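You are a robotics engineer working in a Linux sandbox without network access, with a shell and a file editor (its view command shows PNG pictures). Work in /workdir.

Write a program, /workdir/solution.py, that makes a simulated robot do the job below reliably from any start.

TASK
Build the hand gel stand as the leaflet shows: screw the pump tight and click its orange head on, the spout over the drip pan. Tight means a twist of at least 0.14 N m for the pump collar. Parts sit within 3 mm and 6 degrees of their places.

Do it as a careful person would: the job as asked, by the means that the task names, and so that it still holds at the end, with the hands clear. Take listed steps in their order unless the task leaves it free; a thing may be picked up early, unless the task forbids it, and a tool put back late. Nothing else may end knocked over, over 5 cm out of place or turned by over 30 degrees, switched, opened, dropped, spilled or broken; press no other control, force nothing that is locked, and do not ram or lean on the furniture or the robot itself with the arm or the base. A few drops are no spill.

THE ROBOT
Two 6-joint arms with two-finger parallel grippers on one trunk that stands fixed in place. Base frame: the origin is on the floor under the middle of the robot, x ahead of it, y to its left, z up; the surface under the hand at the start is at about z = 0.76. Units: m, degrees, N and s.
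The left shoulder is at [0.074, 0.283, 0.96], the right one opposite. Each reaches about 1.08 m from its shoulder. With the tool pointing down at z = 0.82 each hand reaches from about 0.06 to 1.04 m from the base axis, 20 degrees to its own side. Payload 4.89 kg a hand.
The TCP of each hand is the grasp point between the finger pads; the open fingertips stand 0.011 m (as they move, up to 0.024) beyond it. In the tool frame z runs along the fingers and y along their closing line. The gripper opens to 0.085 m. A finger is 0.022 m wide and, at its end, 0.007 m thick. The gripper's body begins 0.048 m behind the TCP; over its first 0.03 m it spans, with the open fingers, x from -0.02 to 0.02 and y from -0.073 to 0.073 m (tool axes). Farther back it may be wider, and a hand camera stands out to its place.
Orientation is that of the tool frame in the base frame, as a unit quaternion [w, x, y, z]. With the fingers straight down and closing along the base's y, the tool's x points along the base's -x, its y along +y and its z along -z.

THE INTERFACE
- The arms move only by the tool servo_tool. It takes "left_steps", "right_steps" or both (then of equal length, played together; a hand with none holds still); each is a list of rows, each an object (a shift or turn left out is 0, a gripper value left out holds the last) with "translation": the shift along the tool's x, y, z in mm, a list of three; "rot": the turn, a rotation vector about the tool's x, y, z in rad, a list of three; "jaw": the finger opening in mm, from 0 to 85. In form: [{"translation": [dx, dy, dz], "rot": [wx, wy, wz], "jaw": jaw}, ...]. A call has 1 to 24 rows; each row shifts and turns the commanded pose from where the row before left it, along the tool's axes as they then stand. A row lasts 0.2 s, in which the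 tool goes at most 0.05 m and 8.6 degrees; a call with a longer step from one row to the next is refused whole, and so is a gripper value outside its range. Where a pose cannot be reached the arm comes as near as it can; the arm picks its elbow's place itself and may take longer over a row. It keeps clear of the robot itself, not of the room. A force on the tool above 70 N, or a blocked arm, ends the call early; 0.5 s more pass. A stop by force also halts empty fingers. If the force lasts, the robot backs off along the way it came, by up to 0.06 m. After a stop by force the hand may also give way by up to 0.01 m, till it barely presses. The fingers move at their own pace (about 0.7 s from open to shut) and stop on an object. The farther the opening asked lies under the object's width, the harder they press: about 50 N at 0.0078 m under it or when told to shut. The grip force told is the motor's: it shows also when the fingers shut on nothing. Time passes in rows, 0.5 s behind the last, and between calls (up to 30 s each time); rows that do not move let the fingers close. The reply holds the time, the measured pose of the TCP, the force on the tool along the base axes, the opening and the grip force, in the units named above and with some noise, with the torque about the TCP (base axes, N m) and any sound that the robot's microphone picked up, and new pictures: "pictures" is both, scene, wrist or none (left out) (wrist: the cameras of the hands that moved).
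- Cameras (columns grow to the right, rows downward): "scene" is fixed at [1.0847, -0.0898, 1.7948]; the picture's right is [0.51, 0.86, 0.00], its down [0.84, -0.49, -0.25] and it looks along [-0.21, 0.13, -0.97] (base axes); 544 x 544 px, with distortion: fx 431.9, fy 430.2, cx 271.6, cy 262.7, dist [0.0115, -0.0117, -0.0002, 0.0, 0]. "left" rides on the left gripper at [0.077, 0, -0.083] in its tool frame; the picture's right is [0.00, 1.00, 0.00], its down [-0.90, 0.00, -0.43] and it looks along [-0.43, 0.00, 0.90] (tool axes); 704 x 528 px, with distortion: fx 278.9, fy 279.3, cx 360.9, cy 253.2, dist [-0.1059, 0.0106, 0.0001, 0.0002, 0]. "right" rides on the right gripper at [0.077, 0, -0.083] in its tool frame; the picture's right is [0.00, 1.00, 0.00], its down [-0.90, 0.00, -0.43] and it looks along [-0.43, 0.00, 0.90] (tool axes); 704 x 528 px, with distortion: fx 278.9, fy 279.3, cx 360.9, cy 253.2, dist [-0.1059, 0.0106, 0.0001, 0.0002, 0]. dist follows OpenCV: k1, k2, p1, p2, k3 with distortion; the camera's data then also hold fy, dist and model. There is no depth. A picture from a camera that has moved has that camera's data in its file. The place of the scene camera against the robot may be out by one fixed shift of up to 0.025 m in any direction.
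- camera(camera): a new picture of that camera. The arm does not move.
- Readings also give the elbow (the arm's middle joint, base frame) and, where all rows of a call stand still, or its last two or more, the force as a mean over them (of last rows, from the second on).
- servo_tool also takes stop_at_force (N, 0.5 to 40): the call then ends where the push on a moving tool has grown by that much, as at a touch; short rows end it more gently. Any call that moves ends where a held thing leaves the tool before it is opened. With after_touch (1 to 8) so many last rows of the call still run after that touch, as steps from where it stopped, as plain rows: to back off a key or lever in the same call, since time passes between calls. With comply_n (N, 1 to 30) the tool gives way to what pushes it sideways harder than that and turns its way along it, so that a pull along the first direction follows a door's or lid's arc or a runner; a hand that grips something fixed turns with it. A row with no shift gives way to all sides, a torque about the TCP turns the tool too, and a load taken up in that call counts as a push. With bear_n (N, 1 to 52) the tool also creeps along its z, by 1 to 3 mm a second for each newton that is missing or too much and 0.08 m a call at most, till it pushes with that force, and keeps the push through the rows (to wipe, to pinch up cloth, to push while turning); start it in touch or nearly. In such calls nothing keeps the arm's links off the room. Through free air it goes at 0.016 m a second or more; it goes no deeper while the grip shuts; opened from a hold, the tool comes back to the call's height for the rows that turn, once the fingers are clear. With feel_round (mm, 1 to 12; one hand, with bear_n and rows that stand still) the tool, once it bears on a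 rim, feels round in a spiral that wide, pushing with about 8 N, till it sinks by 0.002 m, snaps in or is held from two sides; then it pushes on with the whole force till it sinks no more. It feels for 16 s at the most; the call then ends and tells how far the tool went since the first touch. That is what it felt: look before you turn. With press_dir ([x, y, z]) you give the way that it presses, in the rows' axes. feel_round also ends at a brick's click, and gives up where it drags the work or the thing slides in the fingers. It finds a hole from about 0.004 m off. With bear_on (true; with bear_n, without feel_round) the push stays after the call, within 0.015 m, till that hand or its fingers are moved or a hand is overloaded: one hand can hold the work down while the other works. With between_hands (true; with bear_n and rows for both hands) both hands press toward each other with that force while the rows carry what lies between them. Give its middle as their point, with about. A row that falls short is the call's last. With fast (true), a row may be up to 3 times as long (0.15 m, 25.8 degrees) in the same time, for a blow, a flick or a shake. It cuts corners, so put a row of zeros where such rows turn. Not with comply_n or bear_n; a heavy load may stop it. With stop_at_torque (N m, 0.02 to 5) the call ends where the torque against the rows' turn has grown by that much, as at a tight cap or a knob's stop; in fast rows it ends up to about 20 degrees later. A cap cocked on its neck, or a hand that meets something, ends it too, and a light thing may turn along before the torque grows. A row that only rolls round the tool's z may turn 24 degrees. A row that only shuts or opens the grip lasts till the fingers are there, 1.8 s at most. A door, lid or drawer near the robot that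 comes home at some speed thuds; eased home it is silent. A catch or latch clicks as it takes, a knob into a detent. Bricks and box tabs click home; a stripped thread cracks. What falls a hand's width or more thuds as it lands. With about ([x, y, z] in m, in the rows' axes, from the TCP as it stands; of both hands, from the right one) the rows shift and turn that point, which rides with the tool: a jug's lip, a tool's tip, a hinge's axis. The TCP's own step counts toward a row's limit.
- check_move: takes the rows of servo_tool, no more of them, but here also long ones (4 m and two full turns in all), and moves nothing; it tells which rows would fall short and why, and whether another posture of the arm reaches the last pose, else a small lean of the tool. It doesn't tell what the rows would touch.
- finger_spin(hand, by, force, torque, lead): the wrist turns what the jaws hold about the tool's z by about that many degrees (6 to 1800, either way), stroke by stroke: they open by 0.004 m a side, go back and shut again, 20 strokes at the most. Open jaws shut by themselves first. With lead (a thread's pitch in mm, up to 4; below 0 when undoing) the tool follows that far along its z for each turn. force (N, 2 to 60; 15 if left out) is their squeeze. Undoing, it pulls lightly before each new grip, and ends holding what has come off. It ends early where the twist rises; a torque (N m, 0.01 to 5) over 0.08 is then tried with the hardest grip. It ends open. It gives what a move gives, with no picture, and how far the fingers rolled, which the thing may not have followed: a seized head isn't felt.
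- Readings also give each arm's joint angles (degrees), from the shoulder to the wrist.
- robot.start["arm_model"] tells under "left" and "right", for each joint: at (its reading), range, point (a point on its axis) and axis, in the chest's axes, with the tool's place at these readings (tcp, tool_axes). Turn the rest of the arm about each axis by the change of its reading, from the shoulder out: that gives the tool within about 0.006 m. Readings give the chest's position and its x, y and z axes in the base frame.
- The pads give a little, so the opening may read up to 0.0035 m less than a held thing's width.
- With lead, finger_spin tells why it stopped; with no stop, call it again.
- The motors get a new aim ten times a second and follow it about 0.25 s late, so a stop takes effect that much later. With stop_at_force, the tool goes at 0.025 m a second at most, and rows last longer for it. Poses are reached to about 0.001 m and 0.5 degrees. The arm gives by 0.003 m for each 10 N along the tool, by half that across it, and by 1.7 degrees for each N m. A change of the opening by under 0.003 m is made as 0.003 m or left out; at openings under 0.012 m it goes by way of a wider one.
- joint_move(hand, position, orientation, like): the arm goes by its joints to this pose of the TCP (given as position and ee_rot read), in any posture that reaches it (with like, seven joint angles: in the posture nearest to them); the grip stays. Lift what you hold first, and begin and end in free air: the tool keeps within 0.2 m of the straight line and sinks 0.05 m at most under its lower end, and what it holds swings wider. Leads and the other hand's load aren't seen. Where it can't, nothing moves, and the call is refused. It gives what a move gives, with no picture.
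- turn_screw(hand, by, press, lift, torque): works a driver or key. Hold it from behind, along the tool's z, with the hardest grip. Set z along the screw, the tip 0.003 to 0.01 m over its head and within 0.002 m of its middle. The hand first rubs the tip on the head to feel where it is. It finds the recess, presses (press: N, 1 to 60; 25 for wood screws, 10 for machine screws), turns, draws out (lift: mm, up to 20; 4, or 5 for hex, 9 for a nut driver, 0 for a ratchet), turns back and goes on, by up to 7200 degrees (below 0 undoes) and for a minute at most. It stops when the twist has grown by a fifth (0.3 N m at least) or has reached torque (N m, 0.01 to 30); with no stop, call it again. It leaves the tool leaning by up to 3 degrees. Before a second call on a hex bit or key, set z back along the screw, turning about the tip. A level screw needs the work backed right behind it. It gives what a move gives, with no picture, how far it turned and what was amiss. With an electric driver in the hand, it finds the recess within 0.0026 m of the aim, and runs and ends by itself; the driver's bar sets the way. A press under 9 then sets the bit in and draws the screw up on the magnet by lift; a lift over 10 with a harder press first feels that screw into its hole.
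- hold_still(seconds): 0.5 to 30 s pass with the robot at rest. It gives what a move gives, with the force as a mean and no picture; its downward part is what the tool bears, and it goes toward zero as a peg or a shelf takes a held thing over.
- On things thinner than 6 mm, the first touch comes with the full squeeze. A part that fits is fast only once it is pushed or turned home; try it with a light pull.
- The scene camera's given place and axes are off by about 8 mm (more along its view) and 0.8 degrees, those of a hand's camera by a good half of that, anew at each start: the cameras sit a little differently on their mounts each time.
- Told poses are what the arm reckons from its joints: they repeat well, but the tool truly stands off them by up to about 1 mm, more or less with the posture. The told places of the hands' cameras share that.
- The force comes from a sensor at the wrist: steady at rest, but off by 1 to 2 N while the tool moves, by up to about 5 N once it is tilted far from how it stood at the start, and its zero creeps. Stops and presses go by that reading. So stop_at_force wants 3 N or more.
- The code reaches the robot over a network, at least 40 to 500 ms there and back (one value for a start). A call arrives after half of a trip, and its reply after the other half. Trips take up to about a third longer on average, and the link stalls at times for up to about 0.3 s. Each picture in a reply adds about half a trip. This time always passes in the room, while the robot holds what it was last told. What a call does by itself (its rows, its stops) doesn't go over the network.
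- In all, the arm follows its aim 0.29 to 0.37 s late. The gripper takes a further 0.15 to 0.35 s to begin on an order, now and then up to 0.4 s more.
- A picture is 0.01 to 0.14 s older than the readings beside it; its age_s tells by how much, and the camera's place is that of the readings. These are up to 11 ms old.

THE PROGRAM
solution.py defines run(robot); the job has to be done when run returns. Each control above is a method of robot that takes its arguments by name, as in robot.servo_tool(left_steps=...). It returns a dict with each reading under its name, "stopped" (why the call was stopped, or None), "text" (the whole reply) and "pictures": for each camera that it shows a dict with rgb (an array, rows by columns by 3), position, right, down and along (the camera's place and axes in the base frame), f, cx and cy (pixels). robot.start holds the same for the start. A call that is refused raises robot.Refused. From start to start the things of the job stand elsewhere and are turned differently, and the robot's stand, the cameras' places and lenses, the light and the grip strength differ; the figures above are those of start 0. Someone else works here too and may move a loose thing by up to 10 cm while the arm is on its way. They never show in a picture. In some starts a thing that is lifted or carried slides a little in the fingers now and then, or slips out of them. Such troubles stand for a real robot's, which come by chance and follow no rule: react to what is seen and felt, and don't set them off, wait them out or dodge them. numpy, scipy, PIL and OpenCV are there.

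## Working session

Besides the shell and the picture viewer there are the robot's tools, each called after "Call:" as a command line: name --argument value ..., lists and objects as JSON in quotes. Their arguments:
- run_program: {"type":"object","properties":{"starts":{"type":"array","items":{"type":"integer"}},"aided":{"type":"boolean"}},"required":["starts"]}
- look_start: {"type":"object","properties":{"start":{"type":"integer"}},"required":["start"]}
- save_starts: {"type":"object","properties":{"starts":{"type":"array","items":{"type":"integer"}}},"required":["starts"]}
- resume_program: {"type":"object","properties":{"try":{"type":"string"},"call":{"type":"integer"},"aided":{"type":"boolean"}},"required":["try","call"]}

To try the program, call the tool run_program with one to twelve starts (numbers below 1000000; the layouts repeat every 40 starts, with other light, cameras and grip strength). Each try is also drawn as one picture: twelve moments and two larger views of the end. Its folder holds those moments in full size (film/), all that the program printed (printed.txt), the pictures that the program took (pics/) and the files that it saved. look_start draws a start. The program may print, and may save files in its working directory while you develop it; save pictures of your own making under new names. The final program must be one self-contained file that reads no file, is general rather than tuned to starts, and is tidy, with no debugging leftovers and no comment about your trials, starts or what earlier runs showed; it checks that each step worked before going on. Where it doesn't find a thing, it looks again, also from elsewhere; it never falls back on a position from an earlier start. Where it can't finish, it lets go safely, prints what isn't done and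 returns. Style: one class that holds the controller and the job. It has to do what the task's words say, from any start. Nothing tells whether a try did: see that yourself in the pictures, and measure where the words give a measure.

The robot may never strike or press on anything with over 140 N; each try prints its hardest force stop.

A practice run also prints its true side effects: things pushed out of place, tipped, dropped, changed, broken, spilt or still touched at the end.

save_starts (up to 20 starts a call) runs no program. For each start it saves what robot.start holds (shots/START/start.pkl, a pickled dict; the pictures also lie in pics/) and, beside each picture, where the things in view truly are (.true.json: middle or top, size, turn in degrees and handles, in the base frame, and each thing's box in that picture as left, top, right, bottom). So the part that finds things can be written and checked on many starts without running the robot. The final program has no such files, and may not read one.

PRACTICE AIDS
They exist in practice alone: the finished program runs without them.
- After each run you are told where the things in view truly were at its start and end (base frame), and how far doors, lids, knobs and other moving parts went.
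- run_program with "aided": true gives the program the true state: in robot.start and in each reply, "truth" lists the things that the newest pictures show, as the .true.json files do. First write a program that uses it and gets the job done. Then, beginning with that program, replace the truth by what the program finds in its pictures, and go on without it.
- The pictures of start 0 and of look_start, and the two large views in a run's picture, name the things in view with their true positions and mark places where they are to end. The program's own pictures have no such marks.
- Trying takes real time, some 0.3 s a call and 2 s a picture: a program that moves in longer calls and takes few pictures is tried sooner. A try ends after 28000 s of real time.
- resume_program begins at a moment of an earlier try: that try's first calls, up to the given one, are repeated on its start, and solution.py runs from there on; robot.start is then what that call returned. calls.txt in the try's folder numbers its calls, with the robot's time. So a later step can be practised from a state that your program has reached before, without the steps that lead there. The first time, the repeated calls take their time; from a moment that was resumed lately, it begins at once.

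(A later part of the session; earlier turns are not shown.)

View /workdir/runs/055_start151/film.png

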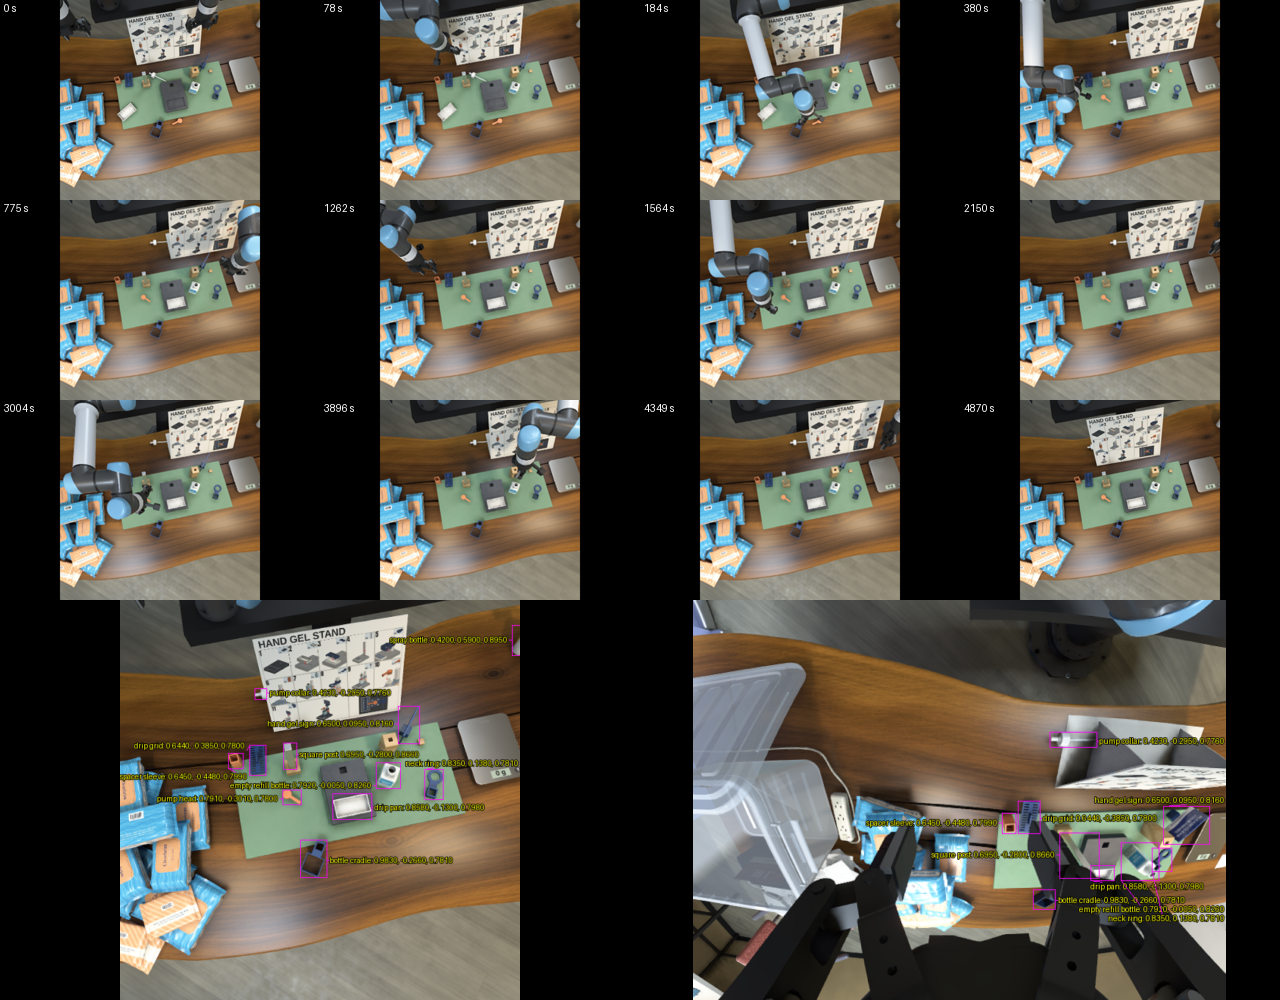

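```bash
cd /workdir; cat runs/055_start151/printed.txt | head -40; cat tmp/v2.py; head -60 runs/055_start151/calls.txt | cut -c1-200; ls runs/055_start151/pics | head -80
```

```text
At the head: room had to be made for the head.
At the grid: not found: pump.
At the grid: not found: pump.
At the grid: not found: pump.
At the grid: not found: pump.
At the grid: not found: pump.
At the grid: not found: pump.
At the grid: not found: pump.
At the grid: not found: pump.
At the grid: not found: pump.
At the grid: not found: pump.
At the grid: not found: pump.
At the grid: not found: pump.
At the grid: not found: pump.
At the grid: not found: pump.
Stopped: the grid could not be fitted.
Not fitted: grid, post, cradle, sleeve, bottle, ring, pump, head, sign.
# montage of a clean run's pictures: v2.py run t0 t1 [cols] (robot time)
import sys,os,cv2,numpy as np,glob
run,t0,t1=sys.argv[1],float(sys.argv[2]),float(sys.argv[3]); cols=int(sys.argv[4]) if len(sys.argv)>4 else 4
calls=[l.split() for l in open(run+'/calls.txt')]; cams=[(int(c[0]),float(c[1])) for c in calls if c[3]=='camera']
files=sorted([f for f in glob.glob(run+'/pics/*.png') if not os.path.basename(f).startswith('000')],key=lambda f:int(os.path.basename(f).split('_')[0]))
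print(len(cams),len(files))
ims=[]; w=1400//cols
for (n,t),f in zip(cams,files):
    if t0<=t<=t1:
        im=cv2.resize(cv2.imread(f),(w,w*3//4),interpolation=cv2.INTER_AREA); cv2.putText(im,'%d %.0fs %s'%(n,t,os.path.basename(f)[:-4]),(5,18),0,.55,(0,0,255),2); ims.append(im)
while len(ims)%cols: ims.append(ims[0]*0)
cv2.imwrite('tmp/o.png',np.vstack([np.hstack(ims[k:k+cols]) for k in range(0,len(ims),cols)]))
1 2.0 s servo_tool
2 4.0 s servo_tool
3 6.2 s servo_tool
4 8.3 s servo_tool
5 8.5 s camera
6 12.5 s servo_tool
7 12.7 s camera
8 16.8 s servo_tool
9 20.7 s servo_tool
10 20.9 s camera
11 24.8 s servo_tool
12 25.0 s camera
13 29.9 s servo_tool
14 35.2 s servo_tool
15 35.3 s camera
16 40.8 s servo_tool
17 40.9 s camera
18 46.8 s servo_tool
19 48.3 s servo_tool
20 48.4 s camera
21 51.9 s servo_tool
22 52.0 s camera
23 57.0 s servo_tool
24 57.2 s camera
25 62.6 s servo_tool
26 62.8 s camera
27 68.5 s servo_tool
28 69.7 s servo_tool
29 72.6 s servo_tool
30 72.8 s camera
31 77.9 s servo_tool
32 78.1 s camera
33 81.5 s servo_tool
34 81.7 s camera
35 86.0 s servo_tool
36 86.1 s camera
37 91.2 s servo_tool
38 91.4 s camera
39 93.8 s servo_tool
40 94.0 s camera
41 129.6 s servo_tool
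42 135.3 s servo_tool
43 137.0 s servo_tool
44 137.2 s camera
45 142.2 s servo_tool
46 142.3 s camera
47 145.7 s servo_tool
48 145.8 s camera
49 151.5 s servo_tool
50 152.9 s servo_tool
51 158.6 s servo_tool
52 160.9 s servo_tool
53 161.1 s camera
54 166.8 s servo_tool
55 168.4 s servo_tool
56 168.6 s camera
57 171.9 s servo_tool
58 172.1 s camera
59 183.6 s servo_tool
60 183.8 s camera
000_left.json
000_left.png
000_right.json
000_right.png
000_scene.json
000_scene.png
006_left.json
006_left.png
009_left.json
009_left.png
013_right.json
013_right.png
015_right.json
015_right.png
020_left.json
020_left.png
023_left.json
023_left.png
027_left.json
027_left.png
030_left.json
030_left.png
033_left.json
033_left.png
036_left.json
036_left.png
041_right.json
041_right.png
044_right.json
044_right.png
046_right.json
046_right.png
049_right.json
049_right.png
052_right.json
052_right.png
054_right.json
054_right.png
060_left.json
060_left.png
062_left.json
062_left.png
065_left.json
065_left.png
071_right.json
071_right.png
075_right.json
075_right.png
077_right.json
077_right.png
080_right.json
080_right.png
082_right.json
082_right.png
085_right.json
085_right.png
087_right.json
087_right.png
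1000_right.json
1000_right.png
1004_right.json
1004_right.png
1007_right.json
1007_right.png
1011_left.json
1011_left.png
1014_left.json
1014_left.png
1016_left.json
1016_left.png
1019_left.json
1019_left.png
1021_left.json
1021_left.png
1025_left.json
1025_left.png
1029_right.json
1029_right.png
1031_right.json
1031_right.png
```

```bash
cd /workdir; cat src/o_search.py src/r_job.py src/n_look.py
```

```text
    # ------------------------------------------------------------------------------------------------- finding
    def find_bench(self):
        """Finds the board, the foot and the leaflet from high up.  Returns the views and the fits of board and foot."""
        for side in SIDES:
            self.line(side, pose(60 * Z) @ self.aim[side])
        for shift in ((0, 0, 0), (40, 0, 50), (-50, 0, 20)):
            views = []
            for side, s in SIDES.items():
                self.use(side)
                for goal in pose(((640, -130 * s, 1190), (700, -260 * s, 1170))) @ turn(Z, (0, 90 * s)) @ DOWN:
                    self.travel(side, pose(shift) @ goal)
                    views.append(self.look(side))
            fits = find_board(views)
            if fits and min(fit.match for fit in fits) > 0.55:
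                leaflet = find_leaflet(views, fits[0].pose)
                if leaflet.match > 0.4:
                    self.things.update(board=fits[0].pose, foot=fits[1].pose, leaflet=leaflet.pose)
                    self.leaflet_home = leaflet.pose if self.leaflet_home is None else self.leaflet_home
                    return views, fits
        raise RuntimeError('the board with the foot and the leaflet was not found')

    def table(self):
        """Points over the board and the table round it."""
        return apply(self.things['board'], lattice(np.linspace(-290, 270, 15), np.linspace(-450, 490, 22), 20))

    def survey(self):
        """Finds all things, and measures how the cameras sit on the hands."""
        self.things, self.unseen = {}, 1030.0
        views, fits = self.find_bench()
        self.things.update({name: self.seat(name) for name in self.built})

        def calibrate(spans, *without):
            fit_edges(fits, views, self.scenery('board', 'foot', *without), spans, calibrate=True)
            self.things.update(board=fits[0].pose, foot=fits[1].pose)

        self.unseen = 970.0
        views = self.scan(self.table(), 6, 330, views)
        calibrate((9, 7, 5, 3, 2, 2))
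        self.lost = {name: None for name in PARTS if name not in self.built}
        if 'post' in self.lost:
            self.lost['post'] = self.things['board'] @ HOLDER
            self.recognise('post', views, 0.55)
        self.identify(views, self.table(), 0.55)
        self.search()
        close = [view for side in SIDES for view in self.inspect(side, 'foot', 3)]
        views += close
        calibrate((4, 3, 2, 2))
        self.review(close)
        self.surveyed = True

    def lose(self, name, T):
        self.things.pop(name, None)
        self.lost[name] = T

    def identify(self, views, points, least):
        """Picks out the lost parts that the views show on the stretch of table under the points."""
        names = [name for name in PLAINEST_FIRST if name in self.lost]
        for name, T in find_parts(names, views, self.things, points, least).items():
            self.things[name] = T
            del self.lost[name]

    def recognise(self, name, views, least):
        """Looks for a lost part close to where it was last, where it was taken from and on the way to its seat."""
        shape, T, seat, obstacles = SHAPES[name], self.lost[name], self.seat(name), self.scenery()
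        drop = apply(T, shape.middle) - apply(seat, shape.middle)
        heights = np.arange(0, min(drop[2], PARTS[name].rise + 10) if norm(drop[:2]) < 40 else 0, 5)
        starts = [*pose(lattice(*[range(-8, 9, 4)] * 2, 0)) @ T, self.origins.get(name, T)]
        found = max((fit_part(shape, start, clearest(views, shape, start, obstacles, 5), obstacles, False)
                     for start in [*starts, *pose(np.outer(heights, Z)) @ seat]), key=evidence)
        if convincing(found, least, self.things):
            self.things[name] = grounded(shape, found.pose, self.things)
            del self.lost[name]

    def search(self, views=()):
        """Looks for the lost parts: in the views at hand, round where they were, then on the whole table."""
        last = {name: apply(T, SHAPES[name].middle) for name, T in self.lost.items() if T is not None}
        square = np.linspace(-170, 170, 11)
        stretches = [lattice(x + square, y + square, TABLE + 20) for x, y, _ in last.values()]
        tries = [(points, 0, 0, 0.68) for points in stretches if views]
        tries += [(points, 3, 280, 0.62) for points in stretches]
        tries += [(self.table(), 6, distance, 0.55) for distance in (330, 280)]
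        for points, count, distance, least in tries:
            if self.lost and count:
                for side in SIDES:
                    self.park(side)
                self.unseen = 970.0 if 'post' in self.lost else 900.0
                views = self.scan(points, count, distance)
            for name in [name for name in last if name in self.lost]:
                self.recognise(name, views, max(least, 0.62))
            if self.lost:
                self.identify(views, points, least)
        if self.lost:
            raise RuntimeError('not found: ' + ', '.join(self.lost))
        self.unseen = None

    def review(self, views, *without):
        """Checks the loose parts that the views show, and looks for those that have gone from their places."""
        for name in [name for name in self.loose() if name not in without]:
            found = guess(SHAPES[name], self.things[name], (1, 1, 1, 1, 1, 1))
            fit_edges([found], views, self.scenery(name), (4, 3, 2))
            if found.seen > 150 and found.match < 0.4:
                self.lose(name, found.pose)
            elif found.seen > 150 and found.match > 0.65:
                self.things[name] = found.pose
        self.search(views)

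    def locate(self, side, name):
        """Measures a loose part from close by, and finds it anew if it has been moved.  Returns the views."""
        for _ in range(3):
            views = self.inspect(side, name, 2)
            found = polish(SHAPES[name], self.things[name], views, self.scenery(name))
            if convincing(found, 0.58, self.things):
                self.things[name] = grounded(found.shape, found.pose, self.things)
                self.review(views, name)
                return views
            self.lose(name, self.things[name])
            self.search(views)
        raise RuntimeError(f'the {name} does not show well enough')

    def measure(self, names, views):
        """Measures the foot and these parts on it.  Returns their fits."""
        def attempt(spans, **moved):
            found = {}
            for name in dict.fromkeys(['foot', *names]):
                doubt = (2, 2, 0.2, 0.05, 0.05, 1) if name == 'foot' else (2, 2, 1, 1, 1, 2)
                found[name] = guess(SHAPES[name], T := moved.get(name, self.things[name]), doubt, T)
            fit_edges(list(found.values()), views, self.scenery(*found), spans)
            return found

        fits = attempt((5, 3, 2, 2))
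        for poor in [name for name, fit in fits.items() if fit.seen > 60 and fit.match < 0.68]:
            places = {name: fit.pose for name, fit in fits.items()}
            tries = [attempt((4, 3, 2, 2), **{**places, poor: T}) for T in NUDGES @ self.seat(poor)]
            best = max(attempt((8, 5, 3, 2, 2)), *tries, key=lambda found: sum(map(evidence, found.values())))
            if best[poor].match > fits[poor].match + 0.04:
                fits = best
        if fits['foot'].seen > 300 and fits['foot'].match < 0.4:
            self.surveyed = False
            raise RuntimeError('the foot is not where it was')
        self.things.update({name: fit.pose for name, fit in fits.items() if fit.seen > 60 and fit.match > 0.45})
        return fits

    # ----------------------------------------------------------------------------------------------- the steps
    def offset(self, name):
        """How far a part is from its seat: across, in height, and in degrees."""
        seat, T = self.seat(name), self.things[name]
        if name == 'pump':
            T = pose(T[:3, 3], align(Z, T[:3, 2])[:3, :3] @ seat[:3, :3])
        x, y, z = apply(T, SHAPES[name].middle) - apply(seat, SHAPES[name].middle)
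        return np.hypot(x, y), z, apart(seat, T)[1]

    def check(self, name):
        """Looks at a part that may be in its seat, and tells whether it is."""
        def nearest_twin(T):
            return min(T @ PARTS[name].same, key=lambda twin: sum(apart(twin, self.seat(name))))

        self.things[name] = nearest_twin(self.things[name])
        if self.offset(name)[0] > 10:
            return False
        if name == 'pump':
            self.things[name] = pose(self.things[name][:3, 3], self.seat(name)[:3, :3])
        views = self.inspect(self.working, name, 2)
        match = self.measure([name], views)[name].match
        if match < 0.66:
            starts = self.things[name], self.seat(name)
            found = max((polish(SHAPES[name], T, views, self.scenery(name)) for T in starts), key=evidence)
            if found.match > max(match + 0.06, 0.55):
                self.things[name], match = nearest_twin(found.pose), found.match
        across, height, angle = self.offset(name)
        play = 5 if name in ('bottle', 'pump', 'head') else 3
        return match > 0.5 and across < play and -5 < height < (4 if name == 'post' else 2.5) and angle < 6

    def check_head(self):
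        """Tells whether the head has clicked on, and presses it home if it only rests on the stem.
        A head that is on must never be lifted: the bottle would come with it."""
        if not self.clicked:
            self.check('head')
            across, height, _ = self.offset('head')
            if across < 6 and -5 < height < 12:
                self.press_home()
                if not self.clicked:
                    self.check('head')
                    across, height, _ = self.offset('head')
                    self.clicked = across < 5 and -5 < height < 2.5
        return self.clicked

    def install(self, name):
        """Tells whether a part is in its seat; if it is not, takes it one leg of its way there."""
        if self.check_head() if name == 'head' else self.check(name):
            return True
        self.pick(name)
        if not self.held.final:
            self.put_down(self.held.goal)
        elif not self.insert():
            print(f'The {name} does not go in.')
            for mate in (dict(PARTS[name].gates).keys() - {'pump'}) & set(self.built[-1:]):
                self.insist(self.install, mate, 6)
        return False

    def put_aside(self, name):
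        self.pick(name, aside=True)
        self.put_down(self.held.goal)
        return True

    def put_back(self, name):
        """Tells whether the leaflet stands where it stood; if it does not, slides it back."""
        way = (self.leaflet_home - self.things[name])[:3, 3] @ self.things['board'][:3, 1]
        if abs(way) > 15:
            self.slide_leaflet(way)
        return abs(way) <= 15

    def insist(self, step, name, attempts):
        """Repeats a step till it tells that it is done."""
        for _ in range(attempts):
            try:
                self.empty_hand()
                if not self.surveyed:
                    self.survey()
                self.search()
                if step(name):
                    return True
            except TROUBLE as trouble:
                print(f'At the {name}: {trouble}.')
        return False

    def build(self):
        if not self.insist(lambda _: self.surveyed, 'start', 3):
            raise RuntimeError('not all things were found')
        for name in self.in_the_way_later():
            self.insist(self.put_aside, name, 4)
        for name in PARTS:
            if not self.insist(self.install, name, 14):
                raise RuntimeError(f'the {name} could not be fitted')
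            self.built.append(name)
            if name == 'pump' and not self.insist(self.screw, name, 3):
                raise RuntimeError('the pump does not get tight')
            if name == 'head' and not self.insist(self.aim_spout, name, 4):
                print('Not done: the spout is not seen to point straight at the drip pan.')
            if name == 'head' and not self.insist(self.centre, 'bottle', 4):
                print('Not done: the bottle stands a little off the middle of its place.')

    def finish(self):
        """Leaves the leaflet where it stood, and the hands empty and clear of the stand."""
        with contextlib.suppress(*TROUBLE):
            self.empty_hand()
        with contextlib.suppress(*TROUBLE):
            if self.held:
                self.line(self.held.side, pose(-400 * Z) @ self.aim[self.held.side], step=3, stop_at_force=4)
                self.let_go()
        self.lost = {}
        if self.surveyed and not self.insist(self.put_back, 'leaflet', 4):
            print('Not done: the leaflet is not back in its place.')
        for side in SIDES:
            with contextlib.suppress(*TROUBLE):
                self.park(side)

    def run(self):
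        try:
            self.build()
        except TROUBLE as trouble:
            print(f'Stopped: {trouble}.')
        self.finish()
        missing = [name for name in PARTS if name not in self.built]
        print('Not fitted: ' + ', '.join(missing) + '.' if missing else 'All parts of the stand are fitted.')


def run(robot):
    GelStand(robot).run()

    # -------------------------------------------------------------------------------------------------- looking
    def view_of(self, camera, picture):
        balls = [np.r_[carry(self.tool(side), hand_balls(self.gap(side))),
                       forward(side, self.angles(side))[1]] for side in SIDES]
        return make_view(camera, picture, self.mounts[camera], np.concatenate(balls))

    def look(self, side):
        view = self.view_of(side, self.robot.camera(camera=side)['pictures'][side])
        view.colours, self.greens[side] = colour_shares(view.image, self.greens[side])
        view.carried = self.carried(side, self.tool(side))
        return view

    def carried(self, side, tool):
        """What the hand holds at this tool pose, as a list of (shape, pose)."""
        held = self.held
        return [(SHAPES[held.name], tool @ held.pose)] if held and held.side == side else []

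    def best_view(self, side, tools, points, normals, taken):
        """Of these tool poses the one that best shows a surface, and from a side that it was not seen from."""
        balls, scenery = self.load(side), self.scenery()
        tools = tools[tools[:, 2, 2] < -0.1]
        room = room_for(side, tools, balls, self.obstacles()).min(1)
        tools = tools[room > min(20, max(room.max(initial=0) - 3, 4))]
        if not len(tools):
            return None
        cameras = tools @ CAMERA
        ways = cameras[:, None, :3, 3] - points
        worth, ways = np.maximum((ways * normals).sum(2), 0) / norm(ways, axis=2) ** 2, unit(ways)
        ease = np.exp(-abs((joints(side, tools) - self.angles(side)) * (1, 1, 1, 1, 1, 0.5)).max(1) / 400
                      - (angle_between(tools[:, :3, 2], -Z) / 100) ** 2)
        for view in taken:
            aside = norm(ways - unit(view.told[:3, 3] - points), axis=2)
            worth *= np.where(in_sight(view, points, scenery), np.clip(aside, 0.15, 0.75), 1)
            ease *= np.where(view.camera == side, 0.9 + 0.1 * norm(cameras[:, :3, 0] - view.told[:3, 0], axis=1), 1)
        view = self.view_of(side, self.lenses[side])
        pixels = project(view, apply(inv(cameras), points)) - view.middle
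        order = np.argsort(-ease * (worth * (abs(pixels + (0, 95)) < (270, 135)).all(2)).sum(1))[:40]
        merits = []
        for k in order:
            view.told, view.carried = cameras[k], self.carried(side, tools[k])
            view.balls = carry(tools[k], hand_balls(self.gap(side)))
            merits.append(ease[k] * worth[k] @ in_sight(view, points, scenery))
        return tools[order[np.argmax(merits)]] if max(merits) > 0 else None

    def photograph(self, side, tools, points, normals, count, taken=()):
        """Takes pictures of a surface from several of these tool poses."""
        self.use(side)
        some, views = self.random.permutation(len(points))[:250], list(taken)
        for _ in range(count):
            goal = self.best_view(side, tools, points[some], normals[some], views)
            if goal is not None:
                tools = tools[norm(tools[:, :3] - goal[:3], axis=(1, 2)) > 1e-6]
                if way := self.route(side, goal):
                    self.travel(side, goal, way)
                    views.append(self.look(side))
        return views

    def scan(self, points, count, distance, views=()):
        """Takes pictures of a stretch of the table with both hands."""
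        for side in SIDES:
            tools = self.random.permutation(around(self.random.permutation(points)[:40], distance))[:5000]
            views = self.photograph(side, tools, points, Z + 0 * points, count, views)
        return views

    def inspect(self, side, name, count, distances=(190, 250), taken=()):
        """Takes close pictures of a thing from several sides."""
        shape, T = SHAPES[name], self.things[name]
        tools = np.concatenate([around([apply(T, shape.middle)], distance) for distance in distances])
        points, normals = apply(T, shape.skin + shape.normal), shape.normal @ T[:3, :3].T
        return self.photograph(side, tools, points, normals, count, taken)
```

```bash
cd /workdir; cat src/d_find.py src/p_plan.py
```

```text
def soft(value, width):
    return 0.5 + 0.5 * np.tanh(value / width)


def colour_shares(image, reference):
    """How much (of 255) each pixel has of each of the colours, judged against the green of the board.
    Returns that green too; the reference stands in for it where the picture shows little of the board."""
    light = np.log(cv2.GaussianBlur(image.astype(np.float32), (0, 0), 0.8) + 6)
    red, blue = light[..., 0] - light[..., 1], light[..., 2] - light[..., 1]
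    board = (red < -0.08) & (blue < 0) & (red + blue < -0.22) & (light[..., 1] > 3.8)
    if board.mean() > 0.02:
        reference = np.median(light[board], axis=0)
    light = light - reference.astype(np.float32)
    red, blue, bright = light[..., 0] - light[..., 1], light[..., 2] - light[..., 1], light.mean(2)
    glow = light[..., 0] + red + blue  # an orange part is brighter and less yellow than the wood around it
    nearby = cv2.medianBlur(np.clip(128 + 50 * glow[::4, ::4], 128, 255).astype(np.uint8), 27)
    glow = glow - (cv2.resize(nearby.astype(np.float32), glow.shape[::-1]) - 128) / 50
    cool = soft(blue - 0.5 * red - 0.24, 0.07)
    navy = cool * soft(blue + 0.6 * red - 0.3, 0.06)
    orange = soft(red - 0.43, 0.06) * soft(glow - 0.22, 0.12)
    neutral = soft(red + blue - 0.16, 0.07) * soft(0.22 - abs(red - blue), 0.07)
    white, grey = neutral * soft(bright + 0.45, 0.2), neutral * soft(bright + 1, 0.2)
    green = soft(0.14 - np.hypot(red, blue), 0.04) * soft(bright + 1.1, 0.2)
    shares = np.dstack([navy, orange, white, green, np.minimum(white + cool - navy, 1), grey])
    return (255 * shares + 0.5).astype(np.uint8), reference


def colour_room(views, low, high, step, obstacles):
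    """For each colour and each cell of a box, how surely the views show that colour there."""
    counts = np.ceil((np.array(high) - low) / step / 4).astype(int)
    shares, fine = np.zeros((GREY + 1, *4 * counts), np.float32), step * lattice(*[np.arange(4) - 1.5] * 3)
    for x in range(counts[0]):
        slab = low + step * (4 * lattice(x, range(counts[1]), range(counts[2])) + 1.5)
        total, weight = np.zeros((len(slab), len(fine), GREY + 1)), np.full((len(slab), 1, 1), 0.3)
        for view in views:
            if (seen := in_sight(view, slab, obstacles)).any():
                near = np.minimum(350 / norm(slab[seen] - view.told[:3, 3], axis=1), 1.4)[:, None, None] ** 2
                pixels = project(view, apply(inv(eye_of(view)), slab[seen, None] + fine))
                total[seen] += near * sample(view.colours, pixels) / 255
                weight[seen] += near
        total = (total / weight).reshape(*counts[1:], 4, 4, 4, -1).transpose(5, 2, 0, 3, 1, 4)
        shares[:, 4 * x:4 * x + 4] = total.reshape(GREY + 1, 4, *4 * counts[1:]) ** 2
    return SimpleNamespace(low=np.array(low), step=step, shares=shares)


def make_probes(colour, inner, outer):
    """Points where a colour should be and points where it should not, with weights that add up to 1 and -1."""
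    groups = [np.random.default_rng(0).permutation(points)[:150] for points in (inner, outer)]
    weights = [np.full(len(points), sign / len(points)) for points, sign in zip(groups, (1, -1))]
    return SimpleNamespace(colour=colour, points=np.concatenate(groups), weights=np.concatenate(weights, dtype='f4'))


def probes_of(shape, up):
    """Probes in a shape's skin and beside it, as it is seen from above."""
    mine = (shape.skin_colour == shape.tint) | (shape.tint == LABEL)
    outer, nudges = shape.skin + 7 * shape.normal, 3 * np.r_[np.eye(3), -np.eye(3)]
    beside = ~np.any([hidden(shape, 1e5 * up, outer - 200 * up + nudge) for nudge in nudges], 0)
    return make_probes(shape.tint, (shape.skin - shape.normal)[mine], outer[beside])


def colour_fit(room, probes, poses):
    """How well the probes, at each of the poses, fit the colours in the room."""
    cells = np.moveaxis((apply(poses, probes.points) - room.low) / room.step, -1, 0)
    return map_coordinates(room.shares[probes.colour], cells, order=1, mode='nearest') @ probes.weights


def search_colours(room, probes, turns, spots, count):
    """The poses, of the turns at the spots, in which the probes best fit the colours in the room; best first."""
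    points = apply(turns, probes.points)
    reach = norm(points, axis=2).max()
    cells, offsets = (np.round(some / room.step).astype(int) for some in (spots - room.low, points))
    before = np.maximum(-cells.min(0) - offsets.min((0, 1)), 0)
    after = np.maximum(cells.max(0) + offsets.max((0, 1)) + 1 - room.shares.shape[1:], 0)
    padded = np.pad(room.shares[probes.colour], np.c_[before, after], 'edge')
    strides = np.array(padded.strides) // padded.itemsize
    first = (cells + before) @ strides
    scores = np.array([padded.ravel()[first[:, None] + offset] @ probes.weights for offset in offsets @ strides])
    found = []
    for _ in range(count):
        k, at = np.unravel_index(scores.argmax(), scores.shape)
        found.append(pose(spots[at]) @ turns[k])
        alike = norm(points - points[k], axis=2).mean(1) < reach / 4
        scores[np.ix_(alike, norm(spots - spots[at], axis=1) < reach / 3)] = -1
    return found


def ground(things, points):
    """The height of the table, or of the board, foot or scale on it, under the points."""
    height = np.full(points.shape[:-1], TABLE)
    for name, frame in (('board', 'board'), ('foot', 'foot'), ('beside', 'board')):
        centre, half = SHAPES[name].centre[0], SHAPES[name].half[0]
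        over = (abs(apply(inv(things[frame]), points) - centre)[..., :2] < half[:2]).all(-1)
        height = np.where(over, np.maximum(height, things[frame][2, 3] + centre[2] + half[2]), height)
    return height


def relief(things, names):
    """A function that tells how high the ground, with these parts on it, is under points."""
    def cells(points):
        return tuple(np.moveaxis(np.clip(points[..., :2] / 5 + 300, 0, 599).astype(int), -1, 0))

    tops = np.zeros((600, 600))
    for name in names:
        skin = apply(things[name], SHAPES[name].skin)
        np.maximum.at(tops, cells(skin), skin[:, 2])
    tops = cv2.dilate(tops, np.ones((3, 3)))
    return lambda points: np.maximum(ground(things, points), tops[cells(points)])


def grounded(shape, T, things):
    """The pose set down on the ground, if it is nearly there."""
    points = apply(T, shape.edge)
    gap = np.percentile(points[:, 2] - ground(things, points), 1)
    return pose(-gap * Z) @ T if abs(gap) < 4 else T


def resting(shape, up, yaws):
    """Turns of a shape that lies on the origin's level with this direction up, its middle over the origin."""
    T = align(up, Z)
    T = pose(-apply(T, shape.middle) * (1, 1, 0) - apply(T, shape.edge)[:, 2].min() * Z) @ T
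    return turn(Z, np.asarray(yaws, float)) @ T


def nestle(room, probes, shape, T, floor):
    """Shifts, turns and tilts a shape on the floor till it lies low and fits the colours best."""
    random = np.random.default_rng(0)
    rim = random.permutation(shape.edge)[:120]
    for size in (1, 1, 0.8, 0.6, 0.5, 0.4, 0.3):
        steps = random.normal(0, size, (70, 6)) * (3, 3, 0, 8, 8, 8) * (random.random((70, 6)) < 0.6)
        middle = pose(apply(T, shape.middle))
        tries = middle @ twist(np.r_[np.zeros((1, 6)), steps]) @ inv(middle) @ T
        points = apply(tries, rim)
        tries[:, 2, 3] += (floor(points) - points[..., 2]).max(1)
        scores = colour_fit(room, probes, tries)
        best = np.argmax(scores - 0.5 * apply(tries, shape.middle)[:, 2] / shape.radius)
        T = tries[best]
    return SimpleNamespace(pose=T, probes=probes, colour=scores[best])


def same_place(name, A, B, within):
    """Whether two poses of a part are nearly the same, its symmetries aside."""
    corners = lattice(*np.c_[SHAPES[name].low, SHAPES[name].high])
    return norm(apply(A @ PARTS[name].same, corners) - apply(B, corners), axis=2).mean(1).min() < within


def clearest(views, shape, T, obstacles, count):
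    """The views that show most of a thing."""
    points = apply(T, shape.balls[:, :3])
    worth = [in_sight(view, points, obstacles).sum() / norm(view.told[:3, 3] - points[0]) for view in views]
    return [views[k] for k in np.argsort(worth)[::-1][:count]]


def fit_part(shape, T, views, obstacles, rough):
    """Fits a part to the pictures: a rough pose first by the outline of its colour."""
    if rough:
        found = guess(shape, T, (5, 5, 4, 10, 10, 10))
        fit_edges([found], views, obstacles, (10, 6, 4), by_colour=True)
        T = found.pose
    found = guess(shape, T, (3, 3, 3, 5, 5, 5))
    fit_edges([found], views, obstacles, (3, 2, 2))
    return found


def evidence(found):
    """How much edge a fit explains beyond chance.  Undersides are plain and fit easily, so they count less."""
    return found.seen * (found.match - 0.45) * (0.5 if found.pose[2, 2] < -0.5 else 1)


def convincing(found, least, things):
    """Whether a fit shows enough edge, matches at least so well, and is not sunk into the table or the leaflet."""
    gaps = clearance(carry(found.pose, found.shape.balls), [(SHAPES['easel'], things['leaflet'])])
    return found.match > least and found.seen > 100 and np.percentile(gaps, 15) > -7


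def polish(shape, T, views, obstacles):
    """Fits a part from several starts near a pose, also turned over and set level, and keeps the best fit."""
    random, middle, up = np.random.default_rng(0), pose(shape.middle), T[2, :3]
    flips = twist(np.c_[np.zeros((4, 3)), 180 * np.eye(4, 3, -1)])
    if abs(up).max() < 0.999:
        flips = np.r_[flips, align(np.where(abs(up) == abs(up).max(), up, 0), up) @ flips]
    flips = middle @ flips @ inv(middle)
    fits = [fit_part(shape, T @ flip, views, obstacles, rough) for flip in flips for rough in (False, True)]
    for size in (1, 0.7, 0.5):
        best = max(fits, key=evidence)
        nudges = middle @ twist(random.normal(0, size, (2, 6)) * (2, 2, 2, 4, 4, 4)) @ inv(middle)
        fits += [fit_part(shape, best.pose @ nudge, views, obstacles, False) for nudge in nudges]
    return max(fits, key=evidence)


def find_part(name, room, views, things, fallen):
    """The best fit of a part in the room, or None.  A fallen part may lean any way, and lie on other parts."""
    shape, rough = SHAPES[name], []
    floor = relief(things, PARTS.keys() & things.keys() if fallen else ())
    ups, each, most = (np.r_[PARTS[name].rests, ALL_ROUND], 2, 24) if fallen else (PARTS[name].rests, 6, 9)
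    obstacles = [(SHAPES[other], T) for other, T in things.items()]
    shares = cv2.dilate(room.shares[shape.tint].max(2), np.ones((5, 5)))
    spots = np.argwhere(shares[::2, ::2] > 0.3) * 2 * room.step + room.low[:2]
    spots = np.c_[spots, floor(np.pad(spots, ((0, 0), (0, 1))))]
    taken = obstacles + [(SHAPES['beside'], things['board']), (SHAPES['easel'], things['leaflet'])]
    spots = spots[clearance(np.pad(spots + 8 * Z, ((0, 0), (0, 1))), taken) > 2]
    spots = np.r_[spots, spots[spots[:, 2] == TABLE] + BOARD * Z]  # a part may jut out over the board's edge
    if not len(spots):
        return None
    for up in ups:
        probes = probes_of(shape, up)
        rough += [nestle(room, probes, shape, T, floor)
                  for T in search_colours(room, probes, resting(shape, up, range(0, 360, 12)), spots, each)]
    fits, tried = [], []
    for start in sorted(rough, key=lambda start: -start.colour):
        near = [T for T in tried if norm(apply(T, shape.middle) - apply(start.pose, shape.middle)) < shape.radius]
        if len(tried) < most and len(near) < most / 3 and not any(same_place(name, start.pose, T, 6) for T in near):
            tried.append(start.pose)
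            found = fit_part(shape, start.pose, clearest(views, shape, start.pose, obstacles, 5), obstacles, True)
            merit = found.match + 0.5 * colour_fit(room, start.probes, found.pose)
            fits.append((merit + convincing(found, 0, things), found.pose))
    T = max(fits, key=lambda pair: pair[0])[1]
    found = polish(shape, T, clearest(views, shape, T, obstacles, 5), obstacles)
    return found if np.median(clearance(carry(found.pose, shape.balls), taken)) > -2 else None


def find_parts(names, views, things, points, least):
    """The poses of those of the parts that show, with at least this match, on the stretch of table under the points."""
    things = dict(things)
    room = colour_room(views, np.r_[points.min(0)[:2], TABLE + 1], np.r_[points.max(0)[:2], TABLE + 155], 3,
                       [(SHAPES[name], T) for name, T in things.items() if name not in PARTS])

    def blank(shape, T):
        middle, reach = (apply(T, shape.middle) - room.low) / room.step, (shape.radius + 10) / room.step
        spans = [np.flatnonzero(abs(np.arange(count) - at) < reach) for count, at in zip(room.shares.shape[1:], middle)]
        cells = np.stack(np.meshgrid(*spans), -1).reshape(-1, 3)
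        x, y, z = cells[distance(shape, apply(inv(T), room.low + room.step * cells)) <= 7].T
        room.shares[:, x, y, z] = 0

    for name in PARTS.keys() & things.keys():
        blank(SHAPES[name], things[name])
    rounds = zip(np.maximum((0.72, 0.62, 0.62, 0), least), (False, False, True, False))
    for wanted, fallen in dict.fromkeys(rounds):
        for name in [name for name in names if name not in things]:
            best = find_part(name, room, views, things, fallen)
            if best and convincing(best, wanted, things):
                things[name] = best.pose
                blank(best.shape, best.pose)
    return {name: things[name] for name in names if name in things}


def find_board(views):
    """The poses of the board and the foot on it, with how well they match the pictures; measures the cameras too."""
    room = colour_room(views, (250, -700, TABLE + BOARD), (1300, 700, TABLE + BOARD + 1), 5, [])
    green = cv2.morphologyEx((room.shares[GREEN, :, :, 0] > 0.25).astype(np.uint8), cv2.MORPH_OPEN, np.ones((4, 4)))
    patches = cv2.findContours(green, cv2.RETR_EXTERNAL, cv2.CHAIN_APPROX_SIMPLE)[0]
    if not patches:
        return None
    largest = max(cv2.contourArea(patch) for patch in patches)
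    large = [patch for patch in patches if cv2.contourArea(patch) > largest / 8]
    (y, x), (wide, high), angle = cv2.minAreaRect(np.concatenate(large))
    tries = []
    for flip in (0, 180):
        T = pose((room.low[0] + 5 * x, room.low[1] + 5 * y, TABLE)) @ turn(Z, flip - angle + 90 * (high > wide))
        guesses = [guess(SHAPES['board'], T, (10, 10, 0.2, 0.05, 0.05, 2)),
                   guess(SHAPES['foot'], T @ pose((-50, 0, BOARD)), (8, 8, 0.2, 0.05, 0.05, 3))]
        for view in views:
            view.mount[:] = 0
        fit_edges(guesses, views, [], (12, 8, 5, 3, 2, 2), calibrate=True)
        tries.append((guesses, [view.mount.copy() for view in views]))
    guesses, mounts = max(tries, key=lambda tried: sum(g.match for g in tried[0]))
    for view, mount in zip(views, mounts):
        view.mount[:] = mount
    return guesses


def find_leaflet(views, board):
    """The leaflet leans back behind the board; its lower half shows best against the table."""
    spots = apply(board, lattice(np.arange(-360, -150, 6), np.arange(-280, 281, 6), 0))
    room = colour_room(views, spots.min(0) - (150, 270, 0), spots.max(0) + (150, 270, 150), 6, [])
    heights = np.arange(8, 150, 12)
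    rim = np.r_[lattice(0, (-222, -235, 222, 235), heights), lattice((12, 24), np.arange(-200, 201, 16), -6)]
    sheet = np.r_[lattice(0, (-198, -185, 185, 198), heights), lattice(0, np.arange(-180, 181, 20), (10, 25, 90))]
    turns = pose(rotation=board[:3, :3]) @ turn(Z, np.arange(-15, 16, 3.0)) @ turn(Y, -27)
    T = search_colours(room, make_probes(WHITE, sheet, rim), turns, spots, 1)[0]
    found = guess(SHAPES['leaflet'], T, (8, 8, 0.5, 0.2, 0.2, 2), pose(T[:3, 3]))
    fit_edges([found], views, [], (8, 6, 4, 3))
    return found

    # ------------------------------------------------------------------------------------------------ planning
    def seat(self, name):
        """Where a part belongs, as the foot stands."""
        if name == 'foot':
            return self.things['foot']
        return self.things['foot'] @ pose(-THREAD * (name == 'pump' and self.tight) * Z) @ PARTS[name].seat

    def seat_on(self, name, mate):
        """Where a part belongs, as the part that takes it really stands."""
        nominal, T, top = self.seat(mate), self.things[mate], SHAPES[mate].high[2] * Z
        shift = (apply(T, top) - apply(nominal, top)) * (1, 1, 0)
        yaw = untwist(inv(nominal) @ T)[5] if mate in ('pan', 'cradle') else 0
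        return pose(shift) @ nominal @ turn(Z, yaw) @ inv(nominal) @ self.seat(name)

    def lift(self, name, T):
        """How far a part has to be raised from this pose to come free."""
        x, y, z = apply(T, SHAPES[name].middle) - apply(self.seat(name), SHAPES[name].middle)
        return max(LIFT, PARTS[name].rise + 20 - z) if np.hypot(x, y) < 15 else LIFT

    def rate(self, name, grasps, T, useful=True):
        """What each grasp of a part at this pose costs each arm, and the tool poses that go with the costs."""
        tools = (T @ PARTS[name].same)[:, None] @ grasps['tool']
        level = (tools[..., 2, 2] < 0.05) & (abs(tools[..., 2, 1]) < 0.8)
        costs, chosen, obstacles = [], [], self.obstacles(name)
        for side, wanted in zip(SIDES, np.broadcast_to(useful, (2, len(grasps)))):
            room = np.where((wanted & level)[..., None], (12.0, 30.0), 0)
            for width in np.unique(grasps['width']):
                shut, wide = hand_balls(width), hand_balls(opening_for(width))
                checks = [(0, 0, shut), (0, 0, wide), (0, STAND_OFF, wide), (0, STAND_OFF / 2, wide)]
                for up, back, balls in checks + [(up, 0, shut) for up in np.arange(self.lift(name, T), 5, -22)]:
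                    open_ = (room > LEAST_ROOM).all(-1) & (grasps['width'] == width)
                    room[open_] = np.minimum(room[open_], room_for(
                        side, pose(up * Z) @ tools[open_] @ pose(-back * Z), balls, obstacles))
            cost = awkwardness(side, tools, room)
            costs.append(cost.min(0))
            chosen.append(tools[cost.argmin(0), np.arange(len(grasps))])
        return SimpleNamespace(pose=T, cost=np.array(costs), tool=np.array(chosen))

    def resting_places(self, name):
        """Free poses on the board in which to put a part down and take it anew."""
        shape, board, others = SHAPES[name], self.things['board'], self.scenery(name)
        spots = apply(board, lattice(np.linspace(-100, 100, 7), np.linspace(-285, 285, 16), BOARD))
        rings = np.multiply.outer(np.arange(10, 130, 12), turn(Z, np.arange(0, 360, 12.0))[:, :3, 0])
        probes = spots[:, None, None] + rings + 15 * Z
        free = clearance(np.pad(probes, [(0, 0)] * 3 + [(0, 1)]), others).min(2) > 13
        merit = np.cumprod(free, 1).sum(1) - norm(spots[:, :2] - (700, 0), axis=1) / 120
        places = []
        for _ in range(3):
            spot = spots[merit.argmax()]
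            merit[norm(spots - spot, axis=1) < 130] = -np.inf
            for up in PARTS[name].rests:
                places += [T for T in pose(spot) @ resting(shape, up, range(0, 360, 45))
                           if clearance(carry(pose(15 * Z) @ T, shape.balls), others).min() > 10]
        return places

    def plan(self, name, aside=False):
        """The next leg of a part's way to its seat: the arm, the grasp, and the pose in which to let go; or None.
        With aside it leads to a resting place in any case.  What has been tried before counts as worse."""
        grasps, T = np.r_[make_grasps(name), turning_grasps(name)], self.things[name]
        if self.rate(name, make_grasps(name), T).cost.min() > 9:
            more = make_grasps(name, scant=True)
            grasps = np.r_[grasps, more[np.isfinite(self.rate(name, more, T).cost).any(0)]]
        nodes = [self.rate(name, grasps, T), self.rate(name, grasps, self.seat(name), grasps['firm'])]
        picks = self.picks[name]
        nodes[0].cost += [[4 * picks[side, width] for width in grasps['width']] for side in SIDES]
        known = np.isfinite(nodes[0].cost) | np.isfinite(nodes[1].cost)
        for useful, enough in ((None, 28), (known, 50), (True, np.inf)):
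            if useful is not None and all(np.isfinite(node.cost).any() for node in nodes[:2]):
                nodes[2:] = [self.rate(name, grasps, place, useful) for place in self.resting_places(name)]
            legs = {(a, b): nodes[a].cost + nodes[b].cost + grasps['strain'] * (1 if b == 1 else 0.3)
                    for a in range(len(nodes)) for b in range(1, len(nodes))}
            lengths = np.full((len(nodes), len(nodes)), np.inf)
            for pair, costs in legs.items():
                lengths[pair] = np.inf if aside and pair == (0, 1) else costs.min() + 6 + 2 * sum(picks.values())
            total, before = dijkstra(lengths, indices=0, return_predecessors=True)
            if total[1] < enough:
                break
        if np.isinf(total[1]):
            return None
        stop = 1
        while before[stop]:
            stop = before[stop]
        arm, k = np.unravel_index(legs[0, stop].argmin(), legs[0, stop].shape)
        held = inv(nodes[stop].tool[arm, k]) @ nodes[stop].pose
        return SimpleNamespace(name=name, side=list(SIDES)[arm], width=grasps['width'][k], pose=held, cost=total[1],
                               start=nodes[0].tool[arm, k] @ held, goal=nodes[stop].pose, final=stop == 1)

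    def in_the_way_later(self):
        """The parts that would be hard to reach once those before them are built in."""
        now, names = dict(self.things), []
        for name in PARTS:
            if name != 'pan' and self.rate(name, make_grasps(name), now[name]).cost.min() > 12:
                names.append(name)
            self.things[name] = self.seat(name)
        self.things = now
        return names

    def easiest(self, tools, gap, name):
        """Of several ways to work on a thing, each a column of tool poses, the easiest: the arm and its first pose."""
        options, flat = [], tools.reshape(-1, 4, 4)
        for side in SIDES:
            costs = awkwardness(side, flat, room_for(side, flat, hand_balls(gap), self.obstacles(name)))
            options += [(cost, side, tool) for cost, tool in zip(costs.reshape(tools.shape[:2]).max(0), tools[0])]
        cost, side, tool = min(options, key=lambda option: option[0])
        if np.isinf(cost):
            raise RuntimeError(f'there is no room for a hand at the {name}')
        return side, tool

    def from_above(self, point, gap, turns, name, leans=np.eye(4)[None]):
        """The arm and the tool pose to work on a part from above, with room to turn through these angles."""
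        tools = (pose(point) @ turn(Z, np.arange(0, 360, 10.0)) @ DOWN @ leans[:, None]).reshape(-1, 4, 4)
        return self.easiest(tools @ twist(lattice(0, 0, (0, -CLOSE_OFF), 0, 0, [0, *turns]))[:, None], gap, name)

    def hindrance(self, name, grasps, changes):
        """What it would cost to take a part and to fit it if things stood otherwise or, for None, were gone."""
        now = self.things
        self.things = {other: T for other, T in {**now, **changes}.items() if T is not None}
        cost = self.rate(name, grasps, now[name]).cost.min()
        cost += self.rate(name, grasps, self.seat(name), grasps['firm']).cost.min()
        self.things = now
        return cost

    def obstruction(self, name):
        """What stands most in the way of a part and can be moved; for the leaflet also how far to slide it."""
        grasps = np.r_[make_grasps(name), make_grasps(name, scant=True)]
        ends = np.array([self.things[name], self.seat(name)])[:, :3, 3]
        away = {other: norm(ends - self.things[other][:3, 3], axis=1).min() for other in self.loose() if other != name}
        near = [other for other in sorted(away, key=away.get) if away[other] < 180]
        for other in sorted(near + ['leaflet'], key=lambda other: self.hindrance(name, grasps, {other: None})):
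            if other == 'leaflet':
                beside, costs = [(SHAPES['beside'], self.things['board'])], {}
                for way in range(-270, 271, 45):
                    T = self.leaflet_slid(way)
                    if clearance(carry(T, SHAPES['leaflet'].balls), beside, floor=0).min() > 20:
                        costs[way] = self.hindrance(name, grasps, {other: T}) + abs(way) / 100
                if np.isfinite(min(costs.values(), default=np.inf)) and (way := min(costs, key=costs.get)):
                    return other, way
            elif self.plan(other, aside=True):
                return other, None
        raise RuntimeError(f'there is no way to take the {name} and fit it')

    def leaflet_slid(self, way):
        return pose(way * self.things['board'][:3, 1]) @ self.things['leaflet']
```

```bash
cd /workdir; python tmp/v2.py runs/055_start151 0 200 5
```

```text
468 468
```

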